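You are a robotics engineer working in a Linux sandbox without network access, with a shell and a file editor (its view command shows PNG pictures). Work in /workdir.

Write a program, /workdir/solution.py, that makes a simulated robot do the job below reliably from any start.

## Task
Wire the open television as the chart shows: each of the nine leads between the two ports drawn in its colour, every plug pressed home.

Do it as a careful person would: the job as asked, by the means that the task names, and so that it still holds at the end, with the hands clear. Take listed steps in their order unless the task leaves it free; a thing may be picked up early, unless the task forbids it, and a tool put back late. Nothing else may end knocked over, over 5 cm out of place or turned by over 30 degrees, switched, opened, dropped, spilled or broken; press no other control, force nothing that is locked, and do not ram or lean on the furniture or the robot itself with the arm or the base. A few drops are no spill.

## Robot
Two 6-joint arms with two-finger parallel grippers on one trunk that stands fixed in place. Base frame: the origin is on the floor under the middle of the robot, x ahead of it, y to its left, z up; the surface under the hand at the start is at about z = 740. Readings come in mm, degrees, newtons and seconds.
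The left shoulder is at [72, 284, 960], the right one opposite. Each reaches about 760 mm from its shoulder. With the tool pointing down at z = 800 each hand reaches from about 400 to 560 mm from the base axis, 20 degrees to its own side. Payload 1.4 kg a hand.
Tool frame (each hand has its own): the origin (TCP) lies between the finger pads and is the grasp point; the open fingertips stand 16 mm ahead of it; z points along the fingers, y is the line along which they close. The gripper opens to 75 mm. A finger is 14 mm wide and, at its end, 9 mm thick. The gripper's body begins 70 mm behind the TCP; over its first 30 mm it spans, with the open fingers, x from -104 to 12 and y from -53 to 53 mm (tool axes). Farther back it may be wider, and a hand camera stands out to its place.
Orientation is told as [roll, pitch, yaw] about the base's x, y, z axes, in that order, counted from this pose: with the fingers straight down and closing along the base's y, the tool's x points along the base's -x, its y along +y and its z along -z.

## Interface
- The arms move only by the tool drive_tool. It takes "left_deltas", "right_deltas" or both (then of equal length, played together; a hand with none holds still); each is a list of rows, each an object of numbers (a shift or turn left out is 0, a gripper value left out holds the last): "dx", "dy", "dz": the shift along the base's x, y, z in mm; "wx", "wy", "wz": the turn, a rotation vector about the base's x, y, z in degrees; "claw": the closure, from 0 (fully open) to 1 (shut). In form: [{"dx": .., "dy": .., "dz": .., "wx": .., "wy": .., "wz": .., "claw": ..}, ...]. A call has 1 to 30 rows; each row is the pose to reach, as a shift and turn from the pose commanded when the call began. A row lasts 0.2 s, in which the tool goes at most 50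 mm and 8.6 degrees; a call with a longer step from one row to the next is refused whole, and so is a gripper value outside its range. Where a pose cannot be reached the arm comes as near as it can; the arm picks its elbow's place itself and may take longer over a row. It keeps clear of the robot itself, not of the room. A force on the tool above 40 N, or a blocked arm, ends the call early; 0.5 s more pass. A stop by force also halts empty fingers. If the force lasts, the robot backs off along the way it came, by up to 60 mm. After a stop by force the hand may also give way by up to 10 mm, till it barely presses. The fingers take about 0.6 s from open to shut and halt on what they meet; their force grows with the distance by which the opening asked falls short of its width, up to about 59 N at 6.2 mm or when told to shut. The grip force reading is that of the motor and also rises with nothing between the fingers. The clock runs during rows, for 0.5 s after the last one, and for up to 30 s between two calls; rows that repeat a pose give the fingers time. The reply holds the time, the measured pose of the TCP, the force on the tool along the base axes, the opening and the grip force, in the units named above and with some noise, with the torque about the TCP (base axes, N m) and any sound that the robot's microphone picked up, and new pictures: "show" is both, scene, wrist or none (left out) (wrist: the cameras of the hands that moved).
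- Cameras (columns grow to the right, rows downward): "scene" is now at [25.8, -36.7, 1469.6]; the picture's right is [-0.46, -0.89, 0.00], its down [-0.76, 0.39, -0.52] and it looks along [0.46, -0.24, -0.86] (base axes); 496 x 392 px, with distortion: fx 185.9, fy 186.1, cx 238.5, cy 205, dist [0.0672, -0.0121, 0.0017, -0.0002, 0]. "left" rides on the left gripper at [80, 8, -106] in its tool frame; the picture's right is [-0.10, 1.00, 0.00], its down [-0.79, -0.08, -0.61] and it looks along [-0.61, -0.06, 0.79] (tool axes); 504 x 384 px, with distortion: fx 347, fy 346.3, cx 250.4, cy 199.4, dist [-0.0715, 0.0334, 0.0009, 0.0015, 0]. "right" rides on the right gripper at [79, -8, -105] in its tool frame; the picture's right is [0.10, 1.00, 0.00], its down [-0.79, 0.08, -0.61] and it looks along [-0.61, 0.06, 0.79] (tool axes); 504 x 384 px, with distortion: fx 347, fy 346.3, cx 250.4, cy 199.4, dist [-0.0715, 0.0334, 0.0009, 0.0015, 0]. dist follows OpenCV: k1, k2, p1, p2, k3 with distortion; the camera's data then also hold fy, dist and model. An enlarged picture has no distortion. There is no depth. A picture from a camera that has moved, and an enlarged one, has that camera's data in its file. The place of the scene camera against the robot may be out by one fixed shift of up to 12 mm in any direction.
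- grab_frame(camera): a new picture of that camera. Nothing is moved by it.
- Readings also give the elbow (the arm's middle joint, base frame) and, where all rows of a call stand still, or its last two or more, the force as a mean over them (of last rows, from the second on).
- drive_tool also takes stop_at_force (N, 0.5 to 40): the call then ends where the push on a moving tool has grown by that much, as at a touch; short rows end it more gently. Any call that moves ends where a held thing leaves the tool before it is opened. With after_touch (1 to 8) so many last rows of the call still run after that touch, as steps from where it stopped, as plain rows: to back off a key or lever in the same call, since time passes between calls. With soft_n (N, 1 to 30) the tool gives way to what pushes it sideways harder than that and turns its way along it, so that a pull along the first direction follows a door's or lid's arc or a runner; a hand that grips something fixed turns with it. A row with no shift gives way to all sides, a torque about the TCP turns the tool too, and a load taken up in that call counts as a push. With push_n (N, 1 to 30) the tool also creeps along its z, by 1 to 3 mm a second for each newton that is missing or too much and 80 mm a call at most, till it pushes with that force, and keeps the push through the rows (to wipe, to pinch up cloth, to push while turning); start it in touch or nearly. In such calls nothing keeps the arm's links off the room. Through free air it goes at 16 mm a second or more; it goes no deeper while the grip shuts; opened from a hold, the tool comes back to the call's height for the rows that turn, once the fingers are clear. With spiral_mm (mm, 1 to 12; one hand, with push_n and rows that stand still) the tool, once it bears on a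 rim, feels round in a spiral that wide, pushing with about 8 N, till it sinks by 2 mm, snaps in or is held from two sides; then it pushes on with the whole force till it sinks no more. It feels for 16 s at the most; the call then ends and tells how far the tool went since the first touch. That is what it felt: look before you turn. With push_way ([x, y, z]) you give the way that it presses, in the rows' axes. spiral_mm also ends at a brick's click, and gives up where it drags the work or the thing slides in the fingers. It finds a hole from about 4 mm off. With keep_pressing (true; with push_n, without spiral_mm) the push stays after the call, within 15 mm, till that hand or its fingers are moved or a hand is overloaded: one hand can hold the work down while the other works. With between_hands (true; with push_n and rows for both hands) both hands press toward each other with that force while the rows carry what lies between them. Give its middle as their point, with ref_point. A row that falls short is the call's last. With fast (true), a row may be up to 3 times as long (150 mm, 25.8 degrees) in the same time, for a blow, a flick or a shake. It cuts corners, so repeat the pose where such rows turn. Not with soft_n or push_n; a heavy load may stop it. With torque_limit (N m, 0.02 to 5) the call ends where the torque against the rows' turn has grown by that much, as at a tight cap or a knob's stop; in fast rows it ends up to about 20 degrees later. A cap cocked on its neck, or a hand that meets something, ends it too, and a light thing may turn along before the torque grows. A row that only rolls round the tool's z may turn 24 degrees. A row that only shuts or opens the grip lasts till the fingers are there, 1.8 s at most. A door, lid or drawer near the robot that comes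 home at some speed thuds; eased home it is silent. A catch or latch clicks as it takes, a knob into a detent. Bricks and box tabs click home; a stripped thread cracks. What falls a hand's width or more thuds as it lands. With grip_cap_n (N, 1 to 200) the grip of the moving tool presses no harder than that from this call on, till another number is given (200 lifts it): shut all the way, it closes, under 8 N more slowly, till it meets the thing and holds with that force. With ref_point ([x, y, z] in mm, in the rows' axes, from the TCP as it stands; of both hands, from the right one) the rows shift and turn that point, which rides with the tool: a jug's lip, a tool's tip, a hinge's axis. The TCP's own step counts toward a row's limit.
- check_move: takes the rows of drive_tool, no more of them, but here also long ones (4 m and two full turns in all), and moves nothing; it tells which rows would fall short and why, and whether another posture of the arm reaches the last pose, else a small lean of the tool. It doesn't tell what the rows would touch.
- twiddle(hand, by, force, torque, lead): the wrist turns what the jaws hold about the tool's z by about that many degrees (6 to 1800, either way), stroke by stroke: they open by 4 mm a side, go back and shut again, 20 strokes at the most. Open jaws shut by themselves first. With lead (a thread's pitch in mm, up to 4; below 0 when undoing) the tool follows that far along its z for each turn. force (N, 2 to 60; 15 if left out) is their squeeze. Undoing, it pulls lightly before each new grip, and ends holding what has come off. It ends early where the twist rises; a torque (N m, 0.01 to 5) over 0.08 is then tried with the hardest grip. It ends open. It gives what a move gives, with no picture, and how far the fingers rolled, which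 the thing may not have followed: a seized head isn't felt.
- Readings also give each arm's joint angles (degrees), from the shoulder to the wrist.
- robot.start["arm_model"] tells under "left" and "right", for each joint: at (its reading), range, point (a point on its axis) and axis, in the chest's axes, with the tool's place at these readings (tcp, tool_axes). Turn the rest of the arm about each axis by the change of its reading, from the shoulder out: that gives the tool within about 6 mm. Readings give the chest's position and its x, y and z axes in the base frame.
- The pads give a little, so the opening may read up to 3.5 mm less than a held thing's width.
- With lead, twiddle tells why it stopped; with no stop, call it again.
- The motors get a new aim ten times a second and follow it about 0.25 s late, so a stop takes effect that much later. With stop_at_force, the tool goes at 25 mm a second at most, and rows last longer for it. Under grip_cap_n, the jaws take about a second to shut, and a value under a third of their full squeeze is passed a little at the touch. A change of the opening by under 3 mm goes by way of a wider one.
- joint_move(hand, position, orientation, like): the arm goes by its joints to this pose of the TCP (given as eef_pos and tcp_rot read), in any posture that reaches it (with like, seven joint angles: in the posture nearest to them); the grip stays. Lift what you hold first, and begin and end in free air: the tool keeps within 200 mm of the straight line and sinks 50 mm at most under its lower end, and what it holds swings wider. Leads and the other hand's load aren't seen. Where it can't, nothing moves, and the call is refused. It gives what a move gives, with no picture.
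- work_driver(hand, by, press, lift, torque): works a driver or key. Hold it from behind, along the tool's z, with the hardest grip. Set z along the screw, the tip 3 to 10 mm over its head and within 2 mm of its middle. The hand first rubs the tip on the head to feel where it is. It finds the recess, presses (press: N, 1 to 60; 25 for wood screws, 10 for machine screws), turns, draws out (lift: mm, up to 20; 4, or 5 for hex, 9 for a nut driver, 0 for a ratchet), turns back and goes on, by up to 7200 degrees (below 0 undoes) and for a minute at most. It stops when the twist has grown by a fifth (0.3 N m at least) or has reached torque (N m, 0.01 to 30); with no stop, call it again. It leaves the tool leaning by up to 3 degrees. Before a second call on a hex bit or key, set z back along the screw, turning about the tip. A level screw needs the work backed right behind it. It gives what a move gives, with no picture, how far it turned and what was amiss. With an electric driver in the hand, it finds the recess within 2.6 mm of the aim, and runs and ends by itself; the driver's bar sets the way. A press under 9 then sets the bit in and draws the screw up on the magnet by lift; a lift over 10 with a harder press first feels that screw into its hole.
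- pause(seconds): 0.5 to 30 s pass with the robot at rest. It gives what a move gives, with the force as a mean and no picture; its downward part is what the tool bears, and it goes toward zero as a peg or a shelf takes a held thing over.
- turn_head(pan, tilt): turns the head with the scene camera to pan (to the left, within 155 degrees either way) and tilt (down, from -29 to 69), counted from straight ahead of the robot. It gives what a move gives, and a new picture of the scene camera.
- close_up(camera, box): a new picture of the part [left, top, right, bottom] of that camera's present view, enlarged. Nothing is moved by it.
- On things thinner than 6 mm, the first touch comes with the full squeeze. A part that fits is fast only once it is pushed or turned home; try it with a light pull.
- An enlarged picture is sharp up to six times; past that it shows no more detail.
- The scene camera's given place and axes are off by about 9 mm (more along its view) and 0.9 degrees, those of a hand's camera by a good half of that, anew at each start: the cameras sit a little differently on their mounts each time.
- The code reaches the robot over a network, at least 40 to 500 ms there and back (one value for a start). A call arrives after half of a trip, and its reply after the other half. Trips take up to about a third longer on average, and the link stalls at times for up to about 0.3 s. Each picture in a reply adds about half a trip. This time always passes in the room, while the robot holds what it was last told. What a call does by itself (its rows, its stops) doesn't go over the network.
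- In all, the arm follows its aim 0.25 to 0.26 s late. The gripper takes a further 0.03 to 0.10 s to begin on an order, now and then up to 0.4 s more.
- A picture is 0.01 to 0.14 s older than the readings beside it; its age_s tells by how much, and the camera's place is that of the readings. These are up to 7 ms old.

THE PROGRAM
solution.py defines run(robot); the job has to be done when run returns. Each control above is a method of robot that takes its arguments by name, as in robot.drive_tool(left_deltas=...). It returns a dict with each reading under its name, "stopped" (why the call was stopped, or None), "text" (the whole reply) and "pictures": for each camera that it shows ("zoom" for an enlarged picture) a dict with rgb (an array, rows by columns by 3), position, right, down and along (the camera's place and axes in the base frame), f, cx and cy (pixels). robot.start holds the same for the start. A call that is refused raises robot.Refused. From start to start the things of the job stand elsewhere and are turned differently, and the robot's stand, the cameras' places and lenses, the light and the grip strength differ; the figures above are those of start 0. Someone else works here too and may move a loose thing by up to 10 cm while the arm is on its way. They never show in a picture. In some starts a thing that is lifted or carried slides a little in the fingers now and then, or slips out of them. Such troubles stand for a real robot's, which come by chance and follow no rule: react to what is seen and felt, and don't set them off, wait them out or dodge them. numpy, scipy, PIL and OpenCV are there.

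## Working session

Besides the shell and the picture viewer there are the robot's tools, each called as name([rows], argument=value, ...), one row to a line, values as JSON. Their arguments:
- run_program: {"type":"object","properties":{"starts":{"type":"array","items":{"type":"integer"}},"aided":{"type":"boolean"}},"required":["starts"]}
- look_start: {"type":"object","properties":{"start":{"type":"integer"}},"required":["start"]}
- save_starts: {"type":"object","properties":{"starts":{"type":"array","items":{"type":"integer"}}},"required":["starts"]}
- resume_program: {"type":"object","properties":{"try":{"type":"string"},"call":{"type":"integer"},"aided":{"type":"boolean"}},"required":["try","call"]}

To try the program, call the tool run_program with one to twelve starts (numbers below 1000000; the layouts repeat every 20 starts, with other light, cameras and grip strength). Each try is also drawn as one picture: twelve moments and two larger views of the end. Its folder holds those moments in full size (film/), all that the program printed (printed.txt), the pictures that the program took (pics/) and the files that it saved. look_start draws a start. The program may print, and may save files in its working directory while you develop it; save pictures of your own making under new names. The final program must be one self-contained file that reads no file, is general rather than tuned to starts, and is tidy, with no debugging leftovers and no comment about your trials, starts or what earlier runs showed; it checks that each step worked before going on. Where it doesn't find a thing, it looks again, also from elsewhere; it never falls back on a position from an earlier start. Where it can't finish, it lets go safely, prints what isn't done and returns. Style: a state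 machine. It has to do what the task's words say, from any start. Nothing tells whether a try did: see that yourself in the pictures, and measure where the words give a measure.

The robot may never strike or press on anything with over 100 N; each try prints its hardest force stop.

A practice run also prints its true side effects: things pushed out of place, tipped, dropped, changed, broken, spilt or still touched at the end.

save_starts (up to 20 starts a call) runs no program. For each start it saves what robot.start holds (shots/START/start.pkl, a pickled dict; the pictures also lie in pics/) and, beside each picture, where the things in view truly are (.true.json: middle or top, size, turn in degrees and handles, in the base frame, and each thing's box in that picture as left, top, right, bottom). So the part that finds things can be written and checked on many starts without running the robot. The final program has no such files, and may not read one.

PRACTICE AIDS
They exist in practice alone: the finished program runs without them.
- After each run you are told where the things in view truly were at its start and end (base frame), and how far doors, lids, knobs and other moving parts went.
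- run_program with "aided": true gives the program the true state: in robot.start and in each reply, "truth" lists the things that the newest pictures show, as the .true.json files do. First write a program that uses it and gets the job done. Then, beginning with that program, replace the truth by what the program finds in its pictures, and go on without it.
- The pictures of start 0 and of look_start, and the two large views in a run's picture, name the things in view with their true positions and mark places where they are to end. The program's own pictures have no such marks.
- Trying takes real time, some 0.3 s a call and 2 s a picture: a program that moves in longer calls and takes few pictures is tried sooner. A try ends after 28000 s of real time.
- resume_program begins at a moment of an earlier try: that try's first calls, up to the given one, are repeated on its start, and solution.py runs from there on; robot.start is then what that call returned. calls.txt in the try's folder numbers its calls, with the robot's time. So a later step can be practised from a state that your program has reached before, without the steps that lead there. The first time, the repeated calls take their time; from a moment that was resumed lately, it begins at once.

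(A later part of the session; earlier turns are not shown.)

```bash
cd /workdir/dev; cat p4_hand.py p5_arm.py
```

```text
# ---------------------------------------------------------------- the hand and the arm's reach

DOWN = np.diag([-1.0, 1.0, -1.0])  # the tool's axes with the fingers straight down
SIDES = {"left": 1, "right": -1}
OPENING = 75.0
FINGERTIP = 16.0
FINGER = np.array([  # the corners of a finger as it shows, in the tool frame, y counted from its inner face
    (6.75, 0, 13.2), (6.75, 2.25, 13.2), (7.2, 6.7, -13.7), (7.9, 21.4, -50.6), (-7.3, 0, 13.2), (-44.3, 0, -38.1),
    (-7.3, 2.25, 13.2), (6.4, 23, -60), (6.4, 0, -60), (-60, 0, -60), (-60, 10, -60), (7.2, 0, -13.7),
])
PALM = lattice([-104, 14], [-62, 62], [-100, -60])
HAND_BALLS = np.array([(0, 0, 8, 8), (81, 8, -117, 24), (-3, 48, -42, 20), (-3, -48, -42, 20), (-71, 0, -54, 62)], float)
PLATE_MIDDLE, PLATE_HALF = np.array([50, 0, 830]), np.array([110, 432, 20])
JOINT_LOW = np.array([-148, -88, 13.8, -88, 2, -118.0])
JOINT_HIGH = np.array([173, 118, 175, 88, 178, 118.0])


def finger(side, opening):
    return (FINGER + [0, opening / 2, 0]) * [1, side, 1]


def finger_edges(opening):
    edges = Edges()
    for side in (-1, 1):
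        tip, outer, knee, shoulder, back, rear = finger(side, opening)[:6]
        edges.line(outer, knee, (0, side, 0), BLACK, 3, 1.5)
        edges.line(knee, knee + 0.75 * (shoulder - knee), (0, side, 0), BLACK, 4, 3)
        edges.line(tip, outer, (1, 0, 1), BLACK, 0.55)
        edges.line(back, back + 0.6 * (rear - back), (0, -side, 0), BLACK, 5, 2)
    return edges.done()


def find_mount(pic, tool, opening):
    """The hand camera's pose in the tool frame, from where the open fingers show in its picture."""
    edges = finger_edges(opening)
    shifts = lattice(span(16, 1), span(10, 1), span(17, 1))
    best = shifts[score_shifts(pic, tool, edges, shifts @ tool[:3, :3].T, 1.5).argmax()]
    T, share = fit_edges([pic], edges, tool @ pose(best), leeway((4, 4, 4), (0.4, 0.4, 0.4)), (3, 2, 2), edges[:, :3].mean(0))
    return inv(T) @ pic.T, share


def joints_for(hand, T):
    """The six joint angles that give the tool this pose in the base frame, or None."""
    s, R = SIDES[hand], T[:3, :3]
    wrist = T[:3, 3] - 166.3 * R[:, 2] - 44 * R[:, 0] - [60, 300 * s, 960]
    yaw = heading(wrist)
    z = rz(-yaw) @ R[:, 2]
    pitch, lean = np.degrees(np.arctan2(-z[0], -z[2])), np.degrees(np.arcsin(np.clip(z[1], -1, 1)))
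    roll = heading((rx(-lean) @ ry(-pitch) @ rz(-yaw) @ R @ DOWN)[:, 0])
    joint = rz(-yaw) @ wrist + ry(pitch) @ [0, 0, 74] - [20, 0, 0]
    upper, fore = 264, np.hypot(245, 60)
    cosine = (joint @ joint - upper ** 2 - fore ** 2) / (2 * upper * fore)
    if abs(cosine) > 1:
        return None
    bend = np.arccos(cosine)
    shoulder = np.degrees(np.arctan2(joint[0], joint[2]) - np.arctan2(fore * np.sin(bend), upper + fore * cosine))
    elbow = np.degrees(bend + np.arctan2(60, 245))
    return np.array([-s * yaw, shoulder, elbow, pitch - shoulder - elbow + 180, 90 + s * lean, s * roll])


def joint_margin(hand, T):
    """How many degrees the joint nearest to its end has left at this pose."""
    q = joints_for(hand, T)
    return -90.0 if q is None else float(np.minimum(q - JOINT_LOW, JOINT_HIGH - q).min())


def pose_at(hand, q):
    """The tool's pose in the base frame at these joint angles."""
    s = SIDES[hand]
    yaw, pitch = rz(-s * q[0]), ry(q[1] + q[2] + q[3] - 180)
    R = yaw @ pitch @ rx(s * (q[4] - 90)) @ rz(s * q[5]) @ DOWN
    wrist = [20, 0, 0] + ry(q[1]) @ ([0, 0, 264] + ry(q[2]) @ [-60, 0, 245]) - pitch @ [0, 0, 74]
    return pose(yaw @ wrist + [60, 300 * s, 960] + 166.3 * R[:, 2] + 44 * R[:, 0], R)


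def clearance(hand, T):
    """How far the hand keeps from the robot's own base plate and from the foot of its arm."""
    centres = apply(T, HAND_BALLS[:, :3] * [1, SIDES[hand], 1])
    plate = norm(np.maximum(abs(centres - PLATE_MIDDLE) - PLATE_HALF, 0))
    foot = np.hypot(np.maximum(norm(abs(centres[:, :2] - [60, 0]) - [0, 300]) - 58, 0), np.maximum(centres[:, 2] - 1000, 0))
    return float((np.minimum(plate, foot) - HAND_BALLS[:, 3]).min())


def lowest(T):
    """The height of the lowest part of the hand at this pose, apart from the fingers."""
    return min(apply(T, PALM)[:, 2].min(), apply(T, HAND_BALLS[1, :3])[2] - HAND_BALLS[1, 3])


def limbs(hand, T):
    """Balls (place and radius) that cover the hand and the arm at this pose in the base frame, all but the fingertips."""
    s, q = SIDES[hand], joints_for(hand, T)
    balls = [np.c_[apply(T, HAND_BALLS[1:, :3] * [1, s, 1]), HAND_BALLS[1:, 3]]]
    if q is not None:
        frame = pose([60, 300 * s, 960], rz(-s * q[0]))
        elbow = [20, 0, 0] + ry(q[1]) @ [0, 0, 264]
        joint = elbow + ry(q[1] + q[2]) @ [-60, 0, 245]
        chain = [*apply(frame, [[20, 0, 0], elbow, joint]), apply(T, [-44, 0, -166]), apply(T, [-44, 0, -100])]
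        balls += [np.c_[np.linspace(a, b, int(norm(b - a) / 45) + 2), np.full(int(norm(b - a) / 45) + 2, 48)] for a, b in zip(chain, chain[1:])]
    return np.vstack(balls)


def apart(left, right):
    """How far the two arms keep from each other at these poses in the base frame."""
    a, b = limbs("left", left), limbs("right", right)
    return float((norm(a[:, None, :3] - b[:, :3]) - a[:, None, 3] - b[:, 3]).min())


# ---------------------------------------------------------------- moving and looking

DEAD_BAND = np.array([0.25, -0.45, 0.45, -0.35, 0.32, 0.32])  # how far friction holds each joint off its aim
STIFFNESS = np.array([1.4, 1.4, 1.4, 0.175, 0.175, 0.175])  # of the joints, in N m a degree
FELL_SHORT = re.compile(r"(\w+) hand out of reach.*?row (\d+).*?short by ([\d.]+) mm and ([\d.]+) deg")
PARKED = {"left": [100, 580, 1000], "right": [100, -600, 1000]}
SHAKE = np.array([2.6, -2.3, 2.0, -1.7, 1.4, -1.1, 0.8, -0.5, 0.2, 0])


class Setback(Exception):
    """A step that didn't work."""


def box_round(pic, points, most=6.0):
    """The part of a picture, in its proportions, that holds these points."""
    uv = pic.project(points)
    low, high = uv.min(0), uv.max(0)
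    half = pic.size / 2 * np.clip(((high - low) / pic.size).max(), 1 / most, 1)
    centre = np.clip((low + high) / 2, half, pic.size - half)
    return np.r_[centre - half, centre + half]


class Rig:
    """The robot, its latest readings, and the pose of its base in the set's frame."""

    def __init__(self, robot):
        self.robot, self.reply, self.base = robot, robot.start, np.eye(4)
        self.camera = Picture(self.reply["pictures"]["scene"])
        self.left, self.right = Arm(self, "left"), Arm(self, "right")
        self.sounds = Counter()

    def call(self, control, **arguments):
        try:
            reply = getattr(self.robot, control)(**arguments)
        except self.robot.Refused as refusal:
            raise Setback(f"{control} was refused ({refusal})") from refusal
        if "clock" in reply:
            self.reply = reply
        for sounds in re.findall(r"heard:(.*)", reply["text"]):
            self.sounds.update(re.findall(r"\w+", sounds))
        return reply

    def picture(self, camera, box=None):
        """A new picture, enlarged if a box is given, with its camera as the robot reads it."""
        if box is None:
            return Picture(self.call("grab_frame", camera=camera)["pictures"][camera])
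        return Picture(self.call("close_up", camera=camera, box=[int(round(v)) for v in box])["pictures"]["zoom"])

    def turn_head(self, pan, tilt):
        self.camera = Picture(self.call("turn_head", pan=pan, tilt=tilt)["pictures"]["scene"])

    def look(self, points=None):
        """A picture of the head's camera in the set's frame, enlarged round the points if any are given."""
        pic = self.picture("scene", None if points is None else box_round(self.camera, apply(inv(self.base), points)))
        pic.T = self.base @ pic.T
        return pic

    def tracks(self, goals, pace):
        """For each arm the rows that lead through its poses, in step with the other's and so many mm long at most."""
        tracks = {arm: [arm.aim] for arm in goals}
        for poses in zip(*goals.values()):
            legs = [arm.between(tracks[arm][-1], arm.as_read(T)) for arm, T in zip(goals, poses)]
            steps = [inv(leg(k)) @ leg(k + 0.1) for leg in legs for k in np.arange(10) / 10]
            count = int(10 * max(max(norm(T[:3, 3]) / pace, norm(turn_of(T[:3, :3])) / 7.5) for T in steps)) + 1
            for arm, leg in zip(goals, legs):
                tracks[arm] += [leg(k / count) for k in range(1, count + 1)]
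        return {arm: track[1:] for arm, track in tracks.items()}

    def follow(self, tracks, opening=None):
        """Commands one row for each pose, given as the arm reads it."""
        for first in range(0, max(map(len, tracks.values())), 30):
            batches = {arm: track[first:first + 30] for arm, track in tracks.items()}
            reply = self.call("drive_tool", **{f"{arm.name}_deltas": arm.rows(batch, opening) for arm, batch in batches.items()})
            short = FELL_SHORT.search(reply["text"])
            for arm, batch in batches.items():
                before, arm.aim = [arm.aim, *batch][:int(short[2]) + 1 if short else None][-2:]
                if reply["stopped"]:
                    arm.aim = arm.read()
                elif short and short[1] == arm.name and "would meet" in reply["text"]:
                    arm.aim = blend(arm.aim, before, min(float(short[3]) / (norm((arm.aim - before)[:3, 3]) + 0.1), 1))
                elif short and short[1] == arm.name and (float(short[3]) > 5 or float(short[4]) > 3):
                    arm.aim = arm.read()
                log("  drive", arm, len(batch), None, reply)
            if reply["stopped"]:
                raise Setback(f"a move was stopped ({reply['stopped']})")
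            if short and any(norm((arm.aim - track[-1])[:3, 3]) > 25 for arm, track in tracks.items()):
                raise Setback("a pose was out of reach")
            if short:
                return

    def move(self, goals, pace=40.0):
        self.follow(self.tracks(goals, pace))


class Arm:
    """One arm. Its poses are in the set's frame: the readings, corrected by what its camera saw last."""

    def __init__(self, rig, name):
        self.rig, self.name = rig, name
        self.shift, self.tilt = np.zeros(3), np.eye(3)
        self.aim = self.read()
        self.held = None  # the pose of the plug between the fingers, in the tool frame
        self.camera = Picture(rig.reply["pictures"][name])
        self.told_mount = inv(self.read()) @ self.camera.T
        self.mount, self.mount_share = find_mount(self.camera, self.read(), self.get("grip_width"))

    def get(self, reading):
        return np.array(self.rig.reply[f"{self.name}_{reading}"], float)

    def read(self):
        return pose(self.get("eef_pos"), Rotation.from_euler("xyz", self.get("tcp_rot"), degrees=True).as_matrix() @ DOWN)

    def corrected(self, read):
        return self.rig.base @ pose(read[:3, 3] + self.shift, self.tilt @ read[:3, :3])

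    def as_read(self, T):
        T = inv(self.rig.base) @ T
        return pose(T[:3, 3] - self.shift, self.tilt.T @ T[:3, :3])

    def tool(self):
        return self.corrected(self.read())

    def plug(self):
        return self.tool() @ self.held

    def holds(self):
        return self.held is not None and self.get("grip_width") > 2.5

    def look(self, points=None):
        """A picture of the hand's camera, enlarged round the points if any are given, with the hand masked."""
        self.camera.T = self.tool() @ self.mount
        pic = self.rig.picture(self.name, None if points is None else box_round(self.camera, points))
        tool = self.corrected(pic.T @ inv(self.told_mount))
        pic.T = tool @ self.mount
        for side in (-1, 1):
            pic.hide(apply(tool, finger(side, self.get("grip_width"))), int(pic.f[0] / 170))
        pic.hide(apply(tool, PALM))
        return pic

    def correct(self, motion):
        """Takes it that the tool's true pose is this motion of the one believed so far."""
        true, read = inv(self.rig.base) @ motion @ self.tool(), self.read()
        self.shift, self.tilt = true[:3, 3] - read[:3, 3], true[:3, :3] @ read[:3, :3].T

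    def sight_set(self, near=False):
        """Corrects the readings by a picture of the set; `near` if they were so corrected close by. Tells whether it fitted."""
        pic = self.look()
        if self.held is not None:
            pic.hide(apply(self.plug(), plug_parts(18)[0]), 2)
        for reach in (0, 20, 70, 130) if near else (20, 70, 130):
            T, share = locate_set(pic, np.eye(4), reach, leeway((20, 20, 15), (4, 4, 5)))
            step = (inv(T) @ self.tool() - self.tool())[:3, 3]
            log("sight", self.name, reach, show(inv(self.tool()) @ inv(T) @ self.tool()), round(share, 2))
            if share > 0.7 or share > 0.55 and (norm(step) < 15 if near else abs(step[2]) < 30):
                self.correct(inv(T))
                return True
        return False

    def room(self, T):
        """How well the arm reaches a pose: below zero it is too near a joint's end or the robot's own body."""
        T = self.as_read(T)
        return min(joint_margin(self.name, T) - 4, (clearance(self.name, T) - 10) / 2)

    def eased(self, T):
        """The pose, leant away from the arm's foot or toward it as little as it takes to be within reach."""
        out = unit((T[:3, 3] - apply(self.rig.base, [60, 300 * SIDES[self.name], 0])) * [1, 1, 0])
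        leant = [pose(T[:3, 3], turn(a * np.cross(out, UP)) @ T[:3, :3]) for a in sorted(range(-30, 61, 5), key=abs)]
        return max(leant, key=lambda T: min(self.room(T), 3))

    def pressing(self, T, point, force):
        """The aim with which a point of the tool, resting at the pose T, presses straight down with a force."""
        q = joints_for(self.name, self.as_read(T))
        if q is None:
            return lifted(T, -2 * force)
        drops = [apply(self.corrected(pose_at(self.name, q + d)), point)[2] - apply(T, point)[2] for d in 0.01 * np.eye(6)]
        return self.corrected(pose_at(self.name, q - np.degrees(drops) * force / 10 / STIFFNESS))

    def rows(self, track, opening):
        steps = [np.r_[T[:3, 3] - self.aim[:3, 3], turn_of(T[:3, :3] @ self.aim[:3, :3].T)] for T in track]
        rows = [dict(zip(("dx", "dy", "dz", "wx", "wy", "wz"), map(float, step))) for step in steps]
        if opening is not None:
            rows[0]["claw"] = 1 - float(opening) / OPENING
        return rows

    def follow(self, track, opening=None):
        self.rig.follow({self: track}, opening)

    def between(self, start, goal):
        """The way from one pose as read to another with all joints turning evenly, as a function of 0 to 1."""
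        a, b = joints_for(self.name, start), joints_for(self.name, goal)
        if a is None or b is None:
            return lambda k: blend(start, goal, k)
        b = np.clip(b, JOINT_LOW + 1, JOINT_HIGH - 1)
        return lambda k: pose_at(self.name, (1 - k) * a + k * b)

    def track(self, goals, pace):
        return self.rig.tracks({self: goals}, pace)[self]

    def move(self, *goals, pace=40.0, opening=None):
        self.follow(self.track(goals, pace), opening)

    def shaken(self, read, strength):
        q = joints_for(self.name, read)
        return read if q is None else pose_at(self.name, q + strength * DEAD_BAND)

    def shake_to(self, goal, pace=20.0, opening=None):
        """Goes to a pose and works the joints' friction off by a dying shake."""
        track = self.track([goal], pace)
        self.follow(track + [self.shaken(track[-1], s) for s in SHAKE], opening)

    def settle(self, goal, tolerance=1.0, tries=3, pace=20.0, opening=None):
        """Goes to a pose in free air, and learns by how much the arm hangs off its aim there."""
        for _ in range(tries):
            self.shake_to(goal, pace, opening)
            miss = self.read()[:3, 3] - self.aim[:3, 3]
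            self.aim = pose(miss * (1 if norm(miss) > 2.5 else 0.5)) @ self.aim
            spin = turn_of(self.read()[:3, :3] @ self.aim[:3, :3].T)
            self.aim[:3, :3] = turn(spin * (1 if norm(spin) > 1 else 0.5)) @ self.aim[:3, :3]
            if norm(miss) < tolerance:
                break

    def wiggle(self, poses):
        """Goes slowly through the poses, shaking the joints so that their friction doesn't lead the tool astray."""
        track = [self.as_read(T) for T in poses]
        self.follow([self.shaken(T, (-1) ** k) for k, T in enumerate(track)] + track[-1:])

    def grip(self, opening):
        self.follow([self.aim], opening)
        return float(self.get("grip_width"))

    def park(self):
        """Goes to the side, where the arm is in the way neither of the other nor of the head's camera."""
        if norm(self.get("eef_pos") - PARKED[self.name]) > 50:
            self.aim = self.read()
            try:
                self.move(self.corrected(pose(PARKED[self.name], DOWN)))
            except Setback:
                self.rig.call("joint_move", hand=self.name, position=PARKED[self.name], orientation=[0, 0, 0])
                self.aim = self.read()
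```

```bash
cd /workdir/dev; cat p6_work.py
```

```text
# ---------------------------------------------------------------- handling plugs
# The right hand holds a plug by its tongue, across the fingers; the left holds it by its body, along them.

PAD = np.array([0.0, 0.0, 12.5])  # where between the fingers a plug is held
GRIP_POINT = np.array([0.0, 0.0, -18.0])  # where on a plug the left hand holds it
BY_TONGUE = pose([1, 0, 9], ry(-90))
REAR = np.array([0.0, 0.0, -PLUG_LENGTH])
TIP_CORNERS = lattice([-7.3, 7.3], [0], [FINGERTIP])
SPOTS = np.array([(76, -72, CHASSIS[4]), (78, -28, BOARD_Z)])  # free places on the set, where a plug is stood on its tip
LIFT = [(205, 60), (175, 120), (120, 185), (70, 235), (60, 275)]  # distance and height of the cable's held end
ARCH = [(53, 197, 15), (75, 182, 15), (112, 150, 18), (138, 95, 30)]  # the same, and the cable's rise there
TAUT = (155, 60)  # the same, while its other end is plugged in
APPROACH = [(50, 24, 5), (22, 5, 2), (8, 3, 1), (0, 3, 1)]  # at what distance a plug is looked for, how wide and how deep
AIMS = [(0, 0), (0, 0), (1.3, 0), (-1.3, 0), (0, 0.9), (0, -0.9)]  # how far beside a slot's middle each try aims
ON_RIM = -0.9  # the height at which a tip reads that is lightly pressed on a socket's rim
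PRESS = 14.0
LIKED_ANGLE = 18
CARRY_HEIGHT = 90.0
FAR_SIDE = 310.0  # the hands keep on this side of the chart
DRAG_SAG = 14.0  # so far below the tray the fingers aim to slide it


def held_at(angle, grip=PAD):
    """A plug's pose in the left hand. At an angle of 0 it points along the fingers; above 0, toward the camera's side."""
    return pose(grip, ry(angle)) @ pose(-GRIP_POINT)


def angle_of(held):
    return np.degrees(np.arctan2(held[0, 2], held[2, 2]))


def upright(held, socket, height):
    """The tool's pose that holds the plug straight down with its tip so high over a socket."""
    return pose(mouth(socket) + height * UP, DOWN) @ inv(held)


def round_plug(plug, reach):
    return apply(plug, lattice([0], [-reach - 13, reach + 13], [-PLUG_LENGTH - reach, reach]))


def ray_to(pic, plug):
    """The direction in which the picture's camera sees a plug, in the plug's axes."""
    return unit(BODY - apply(inv(plug), pic.eye))


def land(arm, goal, point, tolerance):
    """Lowers the tool to a pose, anew if the joints' friction has led a point of it aside by more than the tolerance."""
    for again in (True, True, False):
        arm.shake_to(goal, 4)
        miss = (apply(arm.tool(), point) - apply(goal, point)) * [1, 1, 0]
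        log("   land", apply(arm.tool(), point) - apply(goal, point))
        if not again or (abs(miss[:2]) < tolerance).all():
            return
        arm.aim = pose(0.4 * miss @ arm.rig.base[:3, :3]) @ arm.aim
        arm.move(lifted(goal, 4))


def tongue_grasp(arm, plug):
    """The tool's pose for taking a lying plug by its tongue, with the fingertips on the floor."""
    def leant(lean):
        T = plug_pose(apply(plug, [0, 0, 0.3]), heading(plug[:3, 2]), lean) @ pose(-PAD)
        return lifted(T, plug[2, 3] - PLUG_THICKNESS / 2 - apply(T, TIP_CORNERS)[:, 2].min())

    return max(map(leant, range(0, -30, -5)), key=lambda T: min(arm.room(T), arm.room(lifted(T, 50)), 2))


def pick_up(arm, lead, plug):
    """Takes a lying plug by its tongue. Gives the pose in which it lay."""
    grasp = tongue_grasp(arm, plug)
    arm.move(arm.eased(lifted(grasp, 130)), lifted(grasp, 55), opening=60)
    for reach, levels, swing, height in ((36, (-8, 0, 8), 18, 18), (6, (0,), 6, 9), (3, (0,), 6, None)):
        pic = arm.look(round_plug(plug, reach))
        shifts = lattice(span(reach, 1.5), span(reach, 1.5), levels)
        plug, share = fit_plug([pic], lead, turned(plug, BODY, rolls=span(swing, 6)), shifts, leeway((10, 10, 10), (3, 3, 3)))
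        dbg_keep(arm, pic, "lying", lead, plug, share)
        if share < 0.4:
            raise Setback("its plug isn't where it was seen")
        plug = plug_pose(plug[:3, 3], heading(plug[:3, 2]), -90)
        grasp = tongue_grasp(arm, plug)
        if height:
            arm.settle(lifted(grasp, height), 1.2, 2, opening=lead.width + 5)
    land(arm, lifted(grasp, -2), PAD, 1.0)
    if abs(arm.grip(0) - (lead.width - 4.2)) > 1.5:
        raise Setback("the fingers missed its tongue")
    held = inv(arm.tool()) @ plug
    log("picked", held[:3, 3], angle_of(held))
    arm.held = pose([held[0, 3], 0, 12.0], ry(angle_of(held)))
    return plug


def trailing(arm, other, yaw, distance, height, rise=0, swing=0):
    """The tool's pose that holds its plug this far and high from a point, with the cable rising toward that point."""
    return plug_pose(other + rz(yaw) @ [distance, 0, height], yaw + swing, rise - 90) @ pose(-REAR) @ inv(arm.held)


def way_up(arm, plug, other):
    """The tool's poses that lift a lead by a plug without dragging it, till its plug at the other point hangs free."""
    length = apply(plug, REAR) - other
    way = [trailing(arm, other, heading(length), min(distance, norm(length)), height) for distance, height in LIFT]
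    return [arm.eased(T) for T in (lifted(arm.tool(), 20), *way)]


def spot_for(lead):
    """Where a lead's plug is stood: a white one doesn't show well on the bare chassis."""
    return SPOTS[int(lead.colour == "white")]


def over_spot(arm, spot, distance, height, rise):
    return max((trailing(arm, spot, yaw, distance, height, rise) for yaw in range(-90, -40, 5)), key=lambda T: min(arm.room(T), 2))


def stand_plug(arm, lead):
    """Lowers the hanging plug onto its spot and bends the cable aside in an arch, so that it stands on its tip."""
    spot = spot_for(lead)
    arm.move(arm.eased(over_spot(arm, spot, 53, 260, 15)), pace=25)
    arm.sight_set()
    measure_held(arm, lead, [view_held(arm)], 2, span(40, 8), 1.0)
    arm.settle(over_spot(arm, spot, 53, 225, 15), 2, 2)
    arm.move(*[over_spot(arm, spot, *step) for step in ARCH], pace=10)


def fit_loose(pic, lead, plug, reach, depth, floor=None):
    """Fits a plug that may be turned any way, within a reach and a depth of the pose given, or with its tip on a floor."""
    sways = (span(10, 10), span(30, 10), span(30, 15)) if reach > 10 else ([0], span(10, 10), span(12, 12))
    shifts = lattice(span(reach, reach / 13), span(reach, reach / 13), span(2 * depth, 10) if floor is None else [0])
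    spread = leeway((6, 6, 6), (4, 5, 6), ray_to(pic, plug), depth if floor is None else 1.0)
    if floor is None:
        return fit_plug([pic], lead, turned(plug, BODY, *sways), shifts @ pic.T[:3, :3].T, spread, (4, 4, 6))
    found, share = fit_plug([pic], lead, turned(plug, np.zeros(3), *sways), shifts, spread, (4, 4, 6))
    ray = found[:3, 3] - pic.eye
    return pose(ray * (floor + 0.3 - found[2, 3]) / ray[2]) @ found, share


def fit_fixed(pic, lead, plug, reach, depth):
    """Fits a plug that is held turned in a known way, within a reach and a depth of the pose given."""
    shifts = lattice(span(reach, reach / 13), span(reach, reach / 13), span(2 * depth, 10)) @ pic.T[:3, :3].T
    return fit_plug([pic], lead, [plug], shifts, leeway((6, 6, 6), (0.5, 0.5, 0.5), ray_to(pic, plug), depth, 4))


def close_in(arm, lead, plug, hold, stages, fit):
    """Goes through stages of the approach that ends with a plug at the pose `hold` in the tool. Gives its pose as seen.

    One near look that doesn't agree with those before is passed over.
    """
    doubted = False
    for distance, reach, depth in stages:
        goal = backed(plug @ inv(hold), distance)
        if arm.room(goal) < -5:
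            raise Setback("its plug is out of reach")
        arm.settle(goal, 1.5 if distance else 1.0, 2, 20 if distance else 5, opening=lead.width + 22)
        pic = arm.look(round_plug(plug, reach))
        found, share = fit(pic, lead, plug, reach, depth)
        dbg_keep(arm, pic, "close", lead, found, share, plug)
        if share > 0.4 if reach > 10 else share > 0.35 and norm(apply(found, BODY) - apply(plug, BODY)) < 2 * reach:
            plug = found
        elif reach > 10 or doubted:
            raise Setback("its plug isn't where it should be")
        else:
            doubted = True
    return plug


def standing_tilt(angle):
    """The tilt at which a standing plug leaves both hands room, if the left one is to hold it at this angle."""
    return min(-15, angle - 17)


def right_plug(left, right, lead, plug, angle, fit):
    """Looks at the standing plug and rights it by its cable, till the left hand can take it. Gives its pose."""
    for again in (True, True, False):
        plug = close_in(left, lead, plug, held_at(angle), APPROACH[:1], fit)
        wrong = np.degrees(np.arctan2(plug[1, 2], -plug[2, 2])) - standing_tilt(angle)
        log("   wrong", wrong)
        if not again or abs(wrong) < 11:
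            return plug
        pull = np.clip(-wrong / 0.85, -25, 25)
        right.move(pose(pull * unit((right.plug() - plug)[:3, 3] * [1, 1, 0])) @ right.tool(), pace=8)
        plug = nudge(np.array([0, 0, 0, 0.85 * pull, 0, 0]), plug[:3, 3]) @ plug


def take_body(arm, lead, plug, angle, stages, fit):
    plug = close_in(arm, lead, plug, held_at(angle), stages, fit)
    held = inv(arm.tool()) @ plug
    if abs(arm.grip(0) - (lead.width - 1.4)) > 1.2:
        raise Setback("the fingers missed its plug")
    arm.held = held_at(angle_of(held), apply(held, GRIP_POINT) * [1, 0, 1])


def take_tongue(arm, lead, plug):
    plug = close_in(arm, lead, plug, BY_TONGUE, APPROACH, fit_fixed)
    held = inv(arm.tool()) @ plug
    if abs(arm.grip(0) - (lead.width - 3.2)) > 2.5:
        raise Setback("the fingers missed its tongue")
    arm.held = centred(held)


def centred(held):
    """A held plug's pose without what the fingers don't allow: a shift along their y, and turns about their x and z."""
    return pose(held[:3, 3] * [1, 0, 1], ry(angle_of(held)))


def view_held(arm):
    """An enlarged picture of the held plug, in the tool frame."""
    pic = arm.look(round_plug(arm.plug(), 8))
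    pic.T = arm.mount
    return pic


def measure_held(arm, lead, pics, slide, angles, depth, play=3.0):
    """Fits the held plug to pictures in the tool frame; it may have slid and turned by so much. Gives how well it fits."""
    ray, guess = ray_to(pics[0], arm.held), centred(arm.held)
    across = guess[:3, :3] @ unit(np.cross(ray, [0, 1, 0]))
    shifts = np.array([a * across + [0, b, 0] for a in span(slide, 0.25) for b in span(1.5, 0.5)])
    spread = leeway((2, 1, 2), (0.7, play, 0.7), ray, depth)
    held, share = fit_plug(pics, lead, turned(guess, apply(inv(guess), PAD), tilts=angles), shifts, spread)
    dbg_keep(arm, pics[-1], "held", lead, held, share, arm.held)
    if share > 0.35:
        arm.held = held
    return share


def check_hold(arm, lead, pics):
    """Measures the held plug anew: near where it was, and farther off if it doesn't fit there."""
    if measure_held(arm, lead, pics, 3, span(4, 4), 0.7) < 0.55:
        measure_held(arm, lead, pics, 7, span(28, 4), 1.0)


def sight_line(arm):
    """The direction in which the hand's camera sees the held plug's tip, in the plug's axes."""
    return -unit(apply(inv(arm.held), arm.mount[:3, 3]))


def sight_mouth(arm, lead, socket):
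    """Corrects the readings and the held plug's pose by an enlarged picture of the plug over its slot."""
    pic = arm.look(np.vstack([mouth(socket) + lattice([-7, 7], [-13, 13], [0]), round_plug(arm.plug(), 3)]))
    in_hand = copy.deepcopy(pic)
    in_hand.T = arm.mount
    measure_held(arm, lead, [in_hand], 2.5, [0], 0.0, 0.3)
    for part in plug_parts(lead.width):
        pic.hide(apply(arm.plug(), part), 5)
    edges, ray = slot_edges(SOCKETS[[socket]], 0.5), unit(mouth(socket) - pic.eye)
    shifts = lattice(span(5, 0.25), span(5, 0.25), [0]) @ pic.T[:3, :3].T
    shifts -= np.outer(shifts @ ray, ray)
    start = pose(shifts[score_shifts(pic, np.eye(4), edges, shifts, 6, 1.0).argmax()])
    T, share = fit_edges([pic], edges, start, leeway((3, 3, 3), (0, 0, 0), ray), (8, 5, 4), mouth(socket), floor=0.1)
    dbg_keep(arm, pic, "slot", lead, T, share, arm.plug(), socket)
    if share > 0.45:
        arm.correct(inv(T))
    return share > 0.45


def room_at(arm, held, socket):
    """How well an arm that holds a plug like this can work at a socket."""
    seated = upright(held, socket, -TONGUE)
    return min(map(arm.room, [upright(held, socket, 18), seated, arm.pressing(seated, held[:3, 3], PRESS)]))


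def best_angle(arm, socket, liked):
    """The angle to hold a plug at for a socket, with some play to both sides."""
    def worth(angle):
        return min(3, *(room_at(arm, held_at(angle + play), socket) for play in (-5, 5))) - abs(angle - liked) / 15

    return max(range(-15, 46, 3), key=worth)


def press(arm, forces, resting):
    """Presses the held plug straight down from the pose in which it rests."""
    arm.move(*[arm.pressing(lifted(resting, -min(force / 2, TONGUE)), arm.held[:3, 3], force) for force in forces])
    log("   press", forces[-1], arm.plug()[2, 3], arm.rig.sounds["snap"])


def hover(arm, lead, socket):
    """Holds the plug as low over its slot as leaves that in view, and corrects the readings there."""
    ray = sight_line(arm)
    height = np.clip(4.5 * ray[2] / abs(ray[0]), 4.5, 11)
    arm.settle(upright(arm.held, socket, height), 0.8, 2)
    if not sight_mouth(arm, lead, socket):
        arm.settle(upright(arm.held, socket, height + 5), 2, 1)
        arm.sight_set(near=True)
        sight_mouth(arm, lead, socket)
        arm.settle(upright(arm.held, socket, height), 0.8, 2)


def plug_in(arm, lead, socket):
    """Brings the held plug from over a socket home into it, which a snap tells.

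    The camera judges the plug's distance only roughly. Where a light touch finds its tip at the wrong height,
    the plug is farther or nearer than it seemed, and so beside the slot.
    """
    sounds, misses = arm.rig.sounds, 0
    for _ in range(len(AIMS) + 3):
        if misses == len(AIMS) or room_at(arm, arm.held, socket) < -3 or angle_of(arm.held) < -24:
            break
        snaps = sounds["snap"]
        hover(arm, lead, socket)
        land(arm, pose([*AIMS[misses], 0]) @ upright(arm.held, socket, -0.8), arm.held[:3, 3], (0.9, 0.6))
        resting = arm.corrected(arm.aim)
        press(arm, [1, 2, 3, 3], resting)
        touched = arm.plug()[2, 3]
        if -3.6 < touched < 0.3:
            press(arm, [5, 7, 9, 11, PRESS, PRESS, PRESS], resting)
            if sounds["snap"] == snaps and arm.plug()[2, 3] < touched - 3.5:
                press(arm, [17, 20, 20, 20], resting)
            if sounds["snap"] == snaps:
                press(arm, [8, 3, 2], resting)
        if sounds["snap"] > snaps:
            return
        log("   MISS touched", touched, "now", arm.plug()[:3, 3] - mouth(socket))
        dbg_look(arm, "miss", lead, socket)
        ray, risen = sight_line(arm), lifted(arm.tool(), 11)
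        arm.held = arm.held @ pose(np.clip((touched - ON_RIM) / ray[2], -9, 6) * ray)
        misses += abs(touched - ON_RIM) < 1.2
        arm.move(risen, pace=10)
        check_hold(arm, lead, [view_held(arm)])
    raise Setback("its plug didn't go in")


def place_near(arm, lead, anchor):
    """A level place by the lead's free socket, no farther from an anchor, where the arm can stand its plug and take it."""
    socket = mouth(lead.free)
    places = socket + lattice(span(48, 4), span(48, 4), [0])
    places[:, 2] = top_of(FLOORS, places, 7)
    free = (places[:, 2] == top_of(FLOORS, places, -7)) & (places[:, 2] > TRAY_Z) & (top_of(PARTS, places, 14) == TRAY_Z)
    free &= norm((places - anchor)[:, :2]) < max(norm((socket - anchor)[:2]), 135)
    holds = [arm.held, held_at(best_angle(arm, lead.free, LIKED_ANGLE))]

    def worth(place):
        return min(4, *(arm.room(pose(place, DOWN) @ inv(held)) for held in holds)) - norm(place - socket) / 15

    return max(places[free], key=worth, default=socket)


def withdraw(arm, rise):
    """Opens the fingers a little, draws them back and lifts them."""
    arm.grip(min(arm.get("grip_width") + 17, OPENING))
    arm.held, clear = None, backed(arm.tool(), 25)
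    arm.move(clear, arm.eased(lifted(clear, rise)), pace=20)


def let_go(arm):
    """Takes the load off a seated plug and lets go of it."""
    arm.wiggle([blend(arm.corrected(arm.aim), lifted(arm.tool(), -1), k) for k in (0.4, 0.7, 1, 1, 1)])
    withdraw(arm, 100)


def beside(left, right, T, bearing):
    """The right tool's pose that keeps the cable taut from the left one's plug at the pose T.

    bearing: the heading from that plug, the cable's rise at the right hand, and its swing to the side.
    """
    return trailing(right, apply(T @ left.held, REAR) * [1, 1, 0], bearing[0], *TAUT, *bearing[1:])


def best_bearing(left, right, T, liked):
    """The bearing near the liked one at which the right hand has room beside the left one at the pose T."""
    choices = lattice(range(-115, -30, 15), range(0, 41, 10), range(-30, 31, 15))
    costs, best = abs(choices - liked) @ [0.03, 0.06, 0.04], (-np.inf, None)
    for cost, bearing in sorted(zip(costs, choices), key=lambda item: item[0]):
        if 4 - cost < best[0]:
            break
        tool = beside(left, right, T, bearing)
        room = min(4, right.room(tool), (apart(left.as_read(T), right.as_read(tool)) - 45) / 3, (FAR_SIDE - apply(tool, PALM)[:, 0].max()) / 5)
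        if room - cost > best[0]:
            best = room - cost, bearing
    log("bearing", best[1], best[0])
    return best[1]


def ways_to(left, right, socket):
    """Both tools' poses that carry a lead over the others, till the left hand's plug is over a socket."""
    start = lifted(left.tool(), CARRY_HEIGHT - left.plug()[2, 3])
    way = [left.eased(blend(start, upright(left.held, socket, CARRY_HEIGHT), k)) for k in np.linspace(0, 1, 4)]
    first = np.array([heading(right.plug()[:3, 2]), 20, 0])
    last = best_bearing(left, right, upright(left.held, socket, 0), np.array([-70, 20, 0]))
    bearings = [best_bearing(left, right, T, liked) for T, liked in zip(way, np.linspace(first, last, 4))] + [last]
    way.append(upright(left.held, socket, 25))
    return {left: way, right: [beside(left, right, T, bearing) for T, bearing in zip(way, bearings)]}


def meeting(left, right, anchor, holds, attempt):
    """The pose at which the hands pass a plug, within a cable's reach of a point; another one at each attempt.

    holds: the plug's pose in the left and in the right hand.
    """
    liked = np.array([-60 + 15 * (0, -1, 1)[attempt % 3], -25, 0, 0, 100 + 20 * (attempt % 2), 95])
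    choices = lattice(range(-90, 0, 15), range(-55, -10, 10), range(-30, 31, 15), range(-45, 46, 15), [100, 120, 140], [95, 120])
    choices = choices[norm(choices[:, 4:]) < 172]
    costs, best = abs(choices - liked) @ [0.025, 0.05, 0.1, 0.06, 0.03, 0.03], (-np.inf, None)
    for cost, (yaw, tilt, roll, twist, distance, height) in sorted(zip(costs, choices), key=lambda item: item[0]):
        if 7 - cost < best[0]:
            break
        plug = pose(anchor + rz(yaw) @ [distance, 0, height], rz(yaw) @ rx(roll) @ ry(tilt) @ rz(twist) @ DOWN)
        tools = [plug @ inv(hold) for hold in holds]
        room = min(7, right.room(tools[1]), (min(map(lowest, tools)) - 5) / 3)
        if room - cost > best[0]:
            room = min(room, left.room(tools[0]), left.room(backed(tools[0], 50)), right.room(backed(tools[1], 50)) + 3)
            if room - cost > best[0]:
                best = room - cost, plug
                dbg_note((yaw, tilt, roll, twist, distance, height, room))
    log("meeting", dbg_note())
    return best[1]


def cable_offset(arm, lead, place):
    """How far to the left of a place, and along its x axis, the hand's camera sees a lead's cable lie."""
    across = span(60, 1)
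    profile = Map(arm.look(), level_grid(place, span(30, 1), across)).like(lead.colour).mean(0)
    log("cable", across[profile.argmax()], profile.max())
    if profile.max() < 0.25:
        raise Setback("the hand doesn't see the leads on the tray")
    return across[profile.argmax()]


def drag(arm, place, distance):
    """Sets the shut fingers down on the tray at a place and slides it along that place's x axis."""
    arm.settle(place @ pose((FINGERTIP + 15) * UP, DOWN), 2, 1, opening=0)
    for _ in range(6):
        sag = (arm.read() - arm.aim)[2, 3]
        if abs(sag - DRAG_SAG) < 1.5:
            break
        arm.shake_to(lifted(arm.corrected(arm.aim), sag - DRAG_SAG - (8 if sag < 2.5 else 0)), 5)
    way = np.sign(distance) * place[:3, 0]
    goal = arm.tool()[:3, 3] + (abs(distance) + 4) * way
    for step in range(10):
        missing = (goal - arm.tool()[:3, 3]) @ way
        log("   drag", missing, (arm.read() - arm.aim)[:3, 3], arm.get("force"))
        if missing < 2 or norm((arm.read() - arm.aim)[:3, 3]) > 80:
            break
        arm.move(pose((np.clip(missing, 7, 20) if step else 35) * way) @ arm.corrected(arm.aim), pace=5)
    arm.move(pose(arm.tool()[:3, 3] - DRAG_SAG * UP, place[:3, :3] @ DOWN), pace=8)
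    arm.move(lifted(arm.tool(), 15), arm.eased(lifted(arm.tool(), 130)), pace=20)
```

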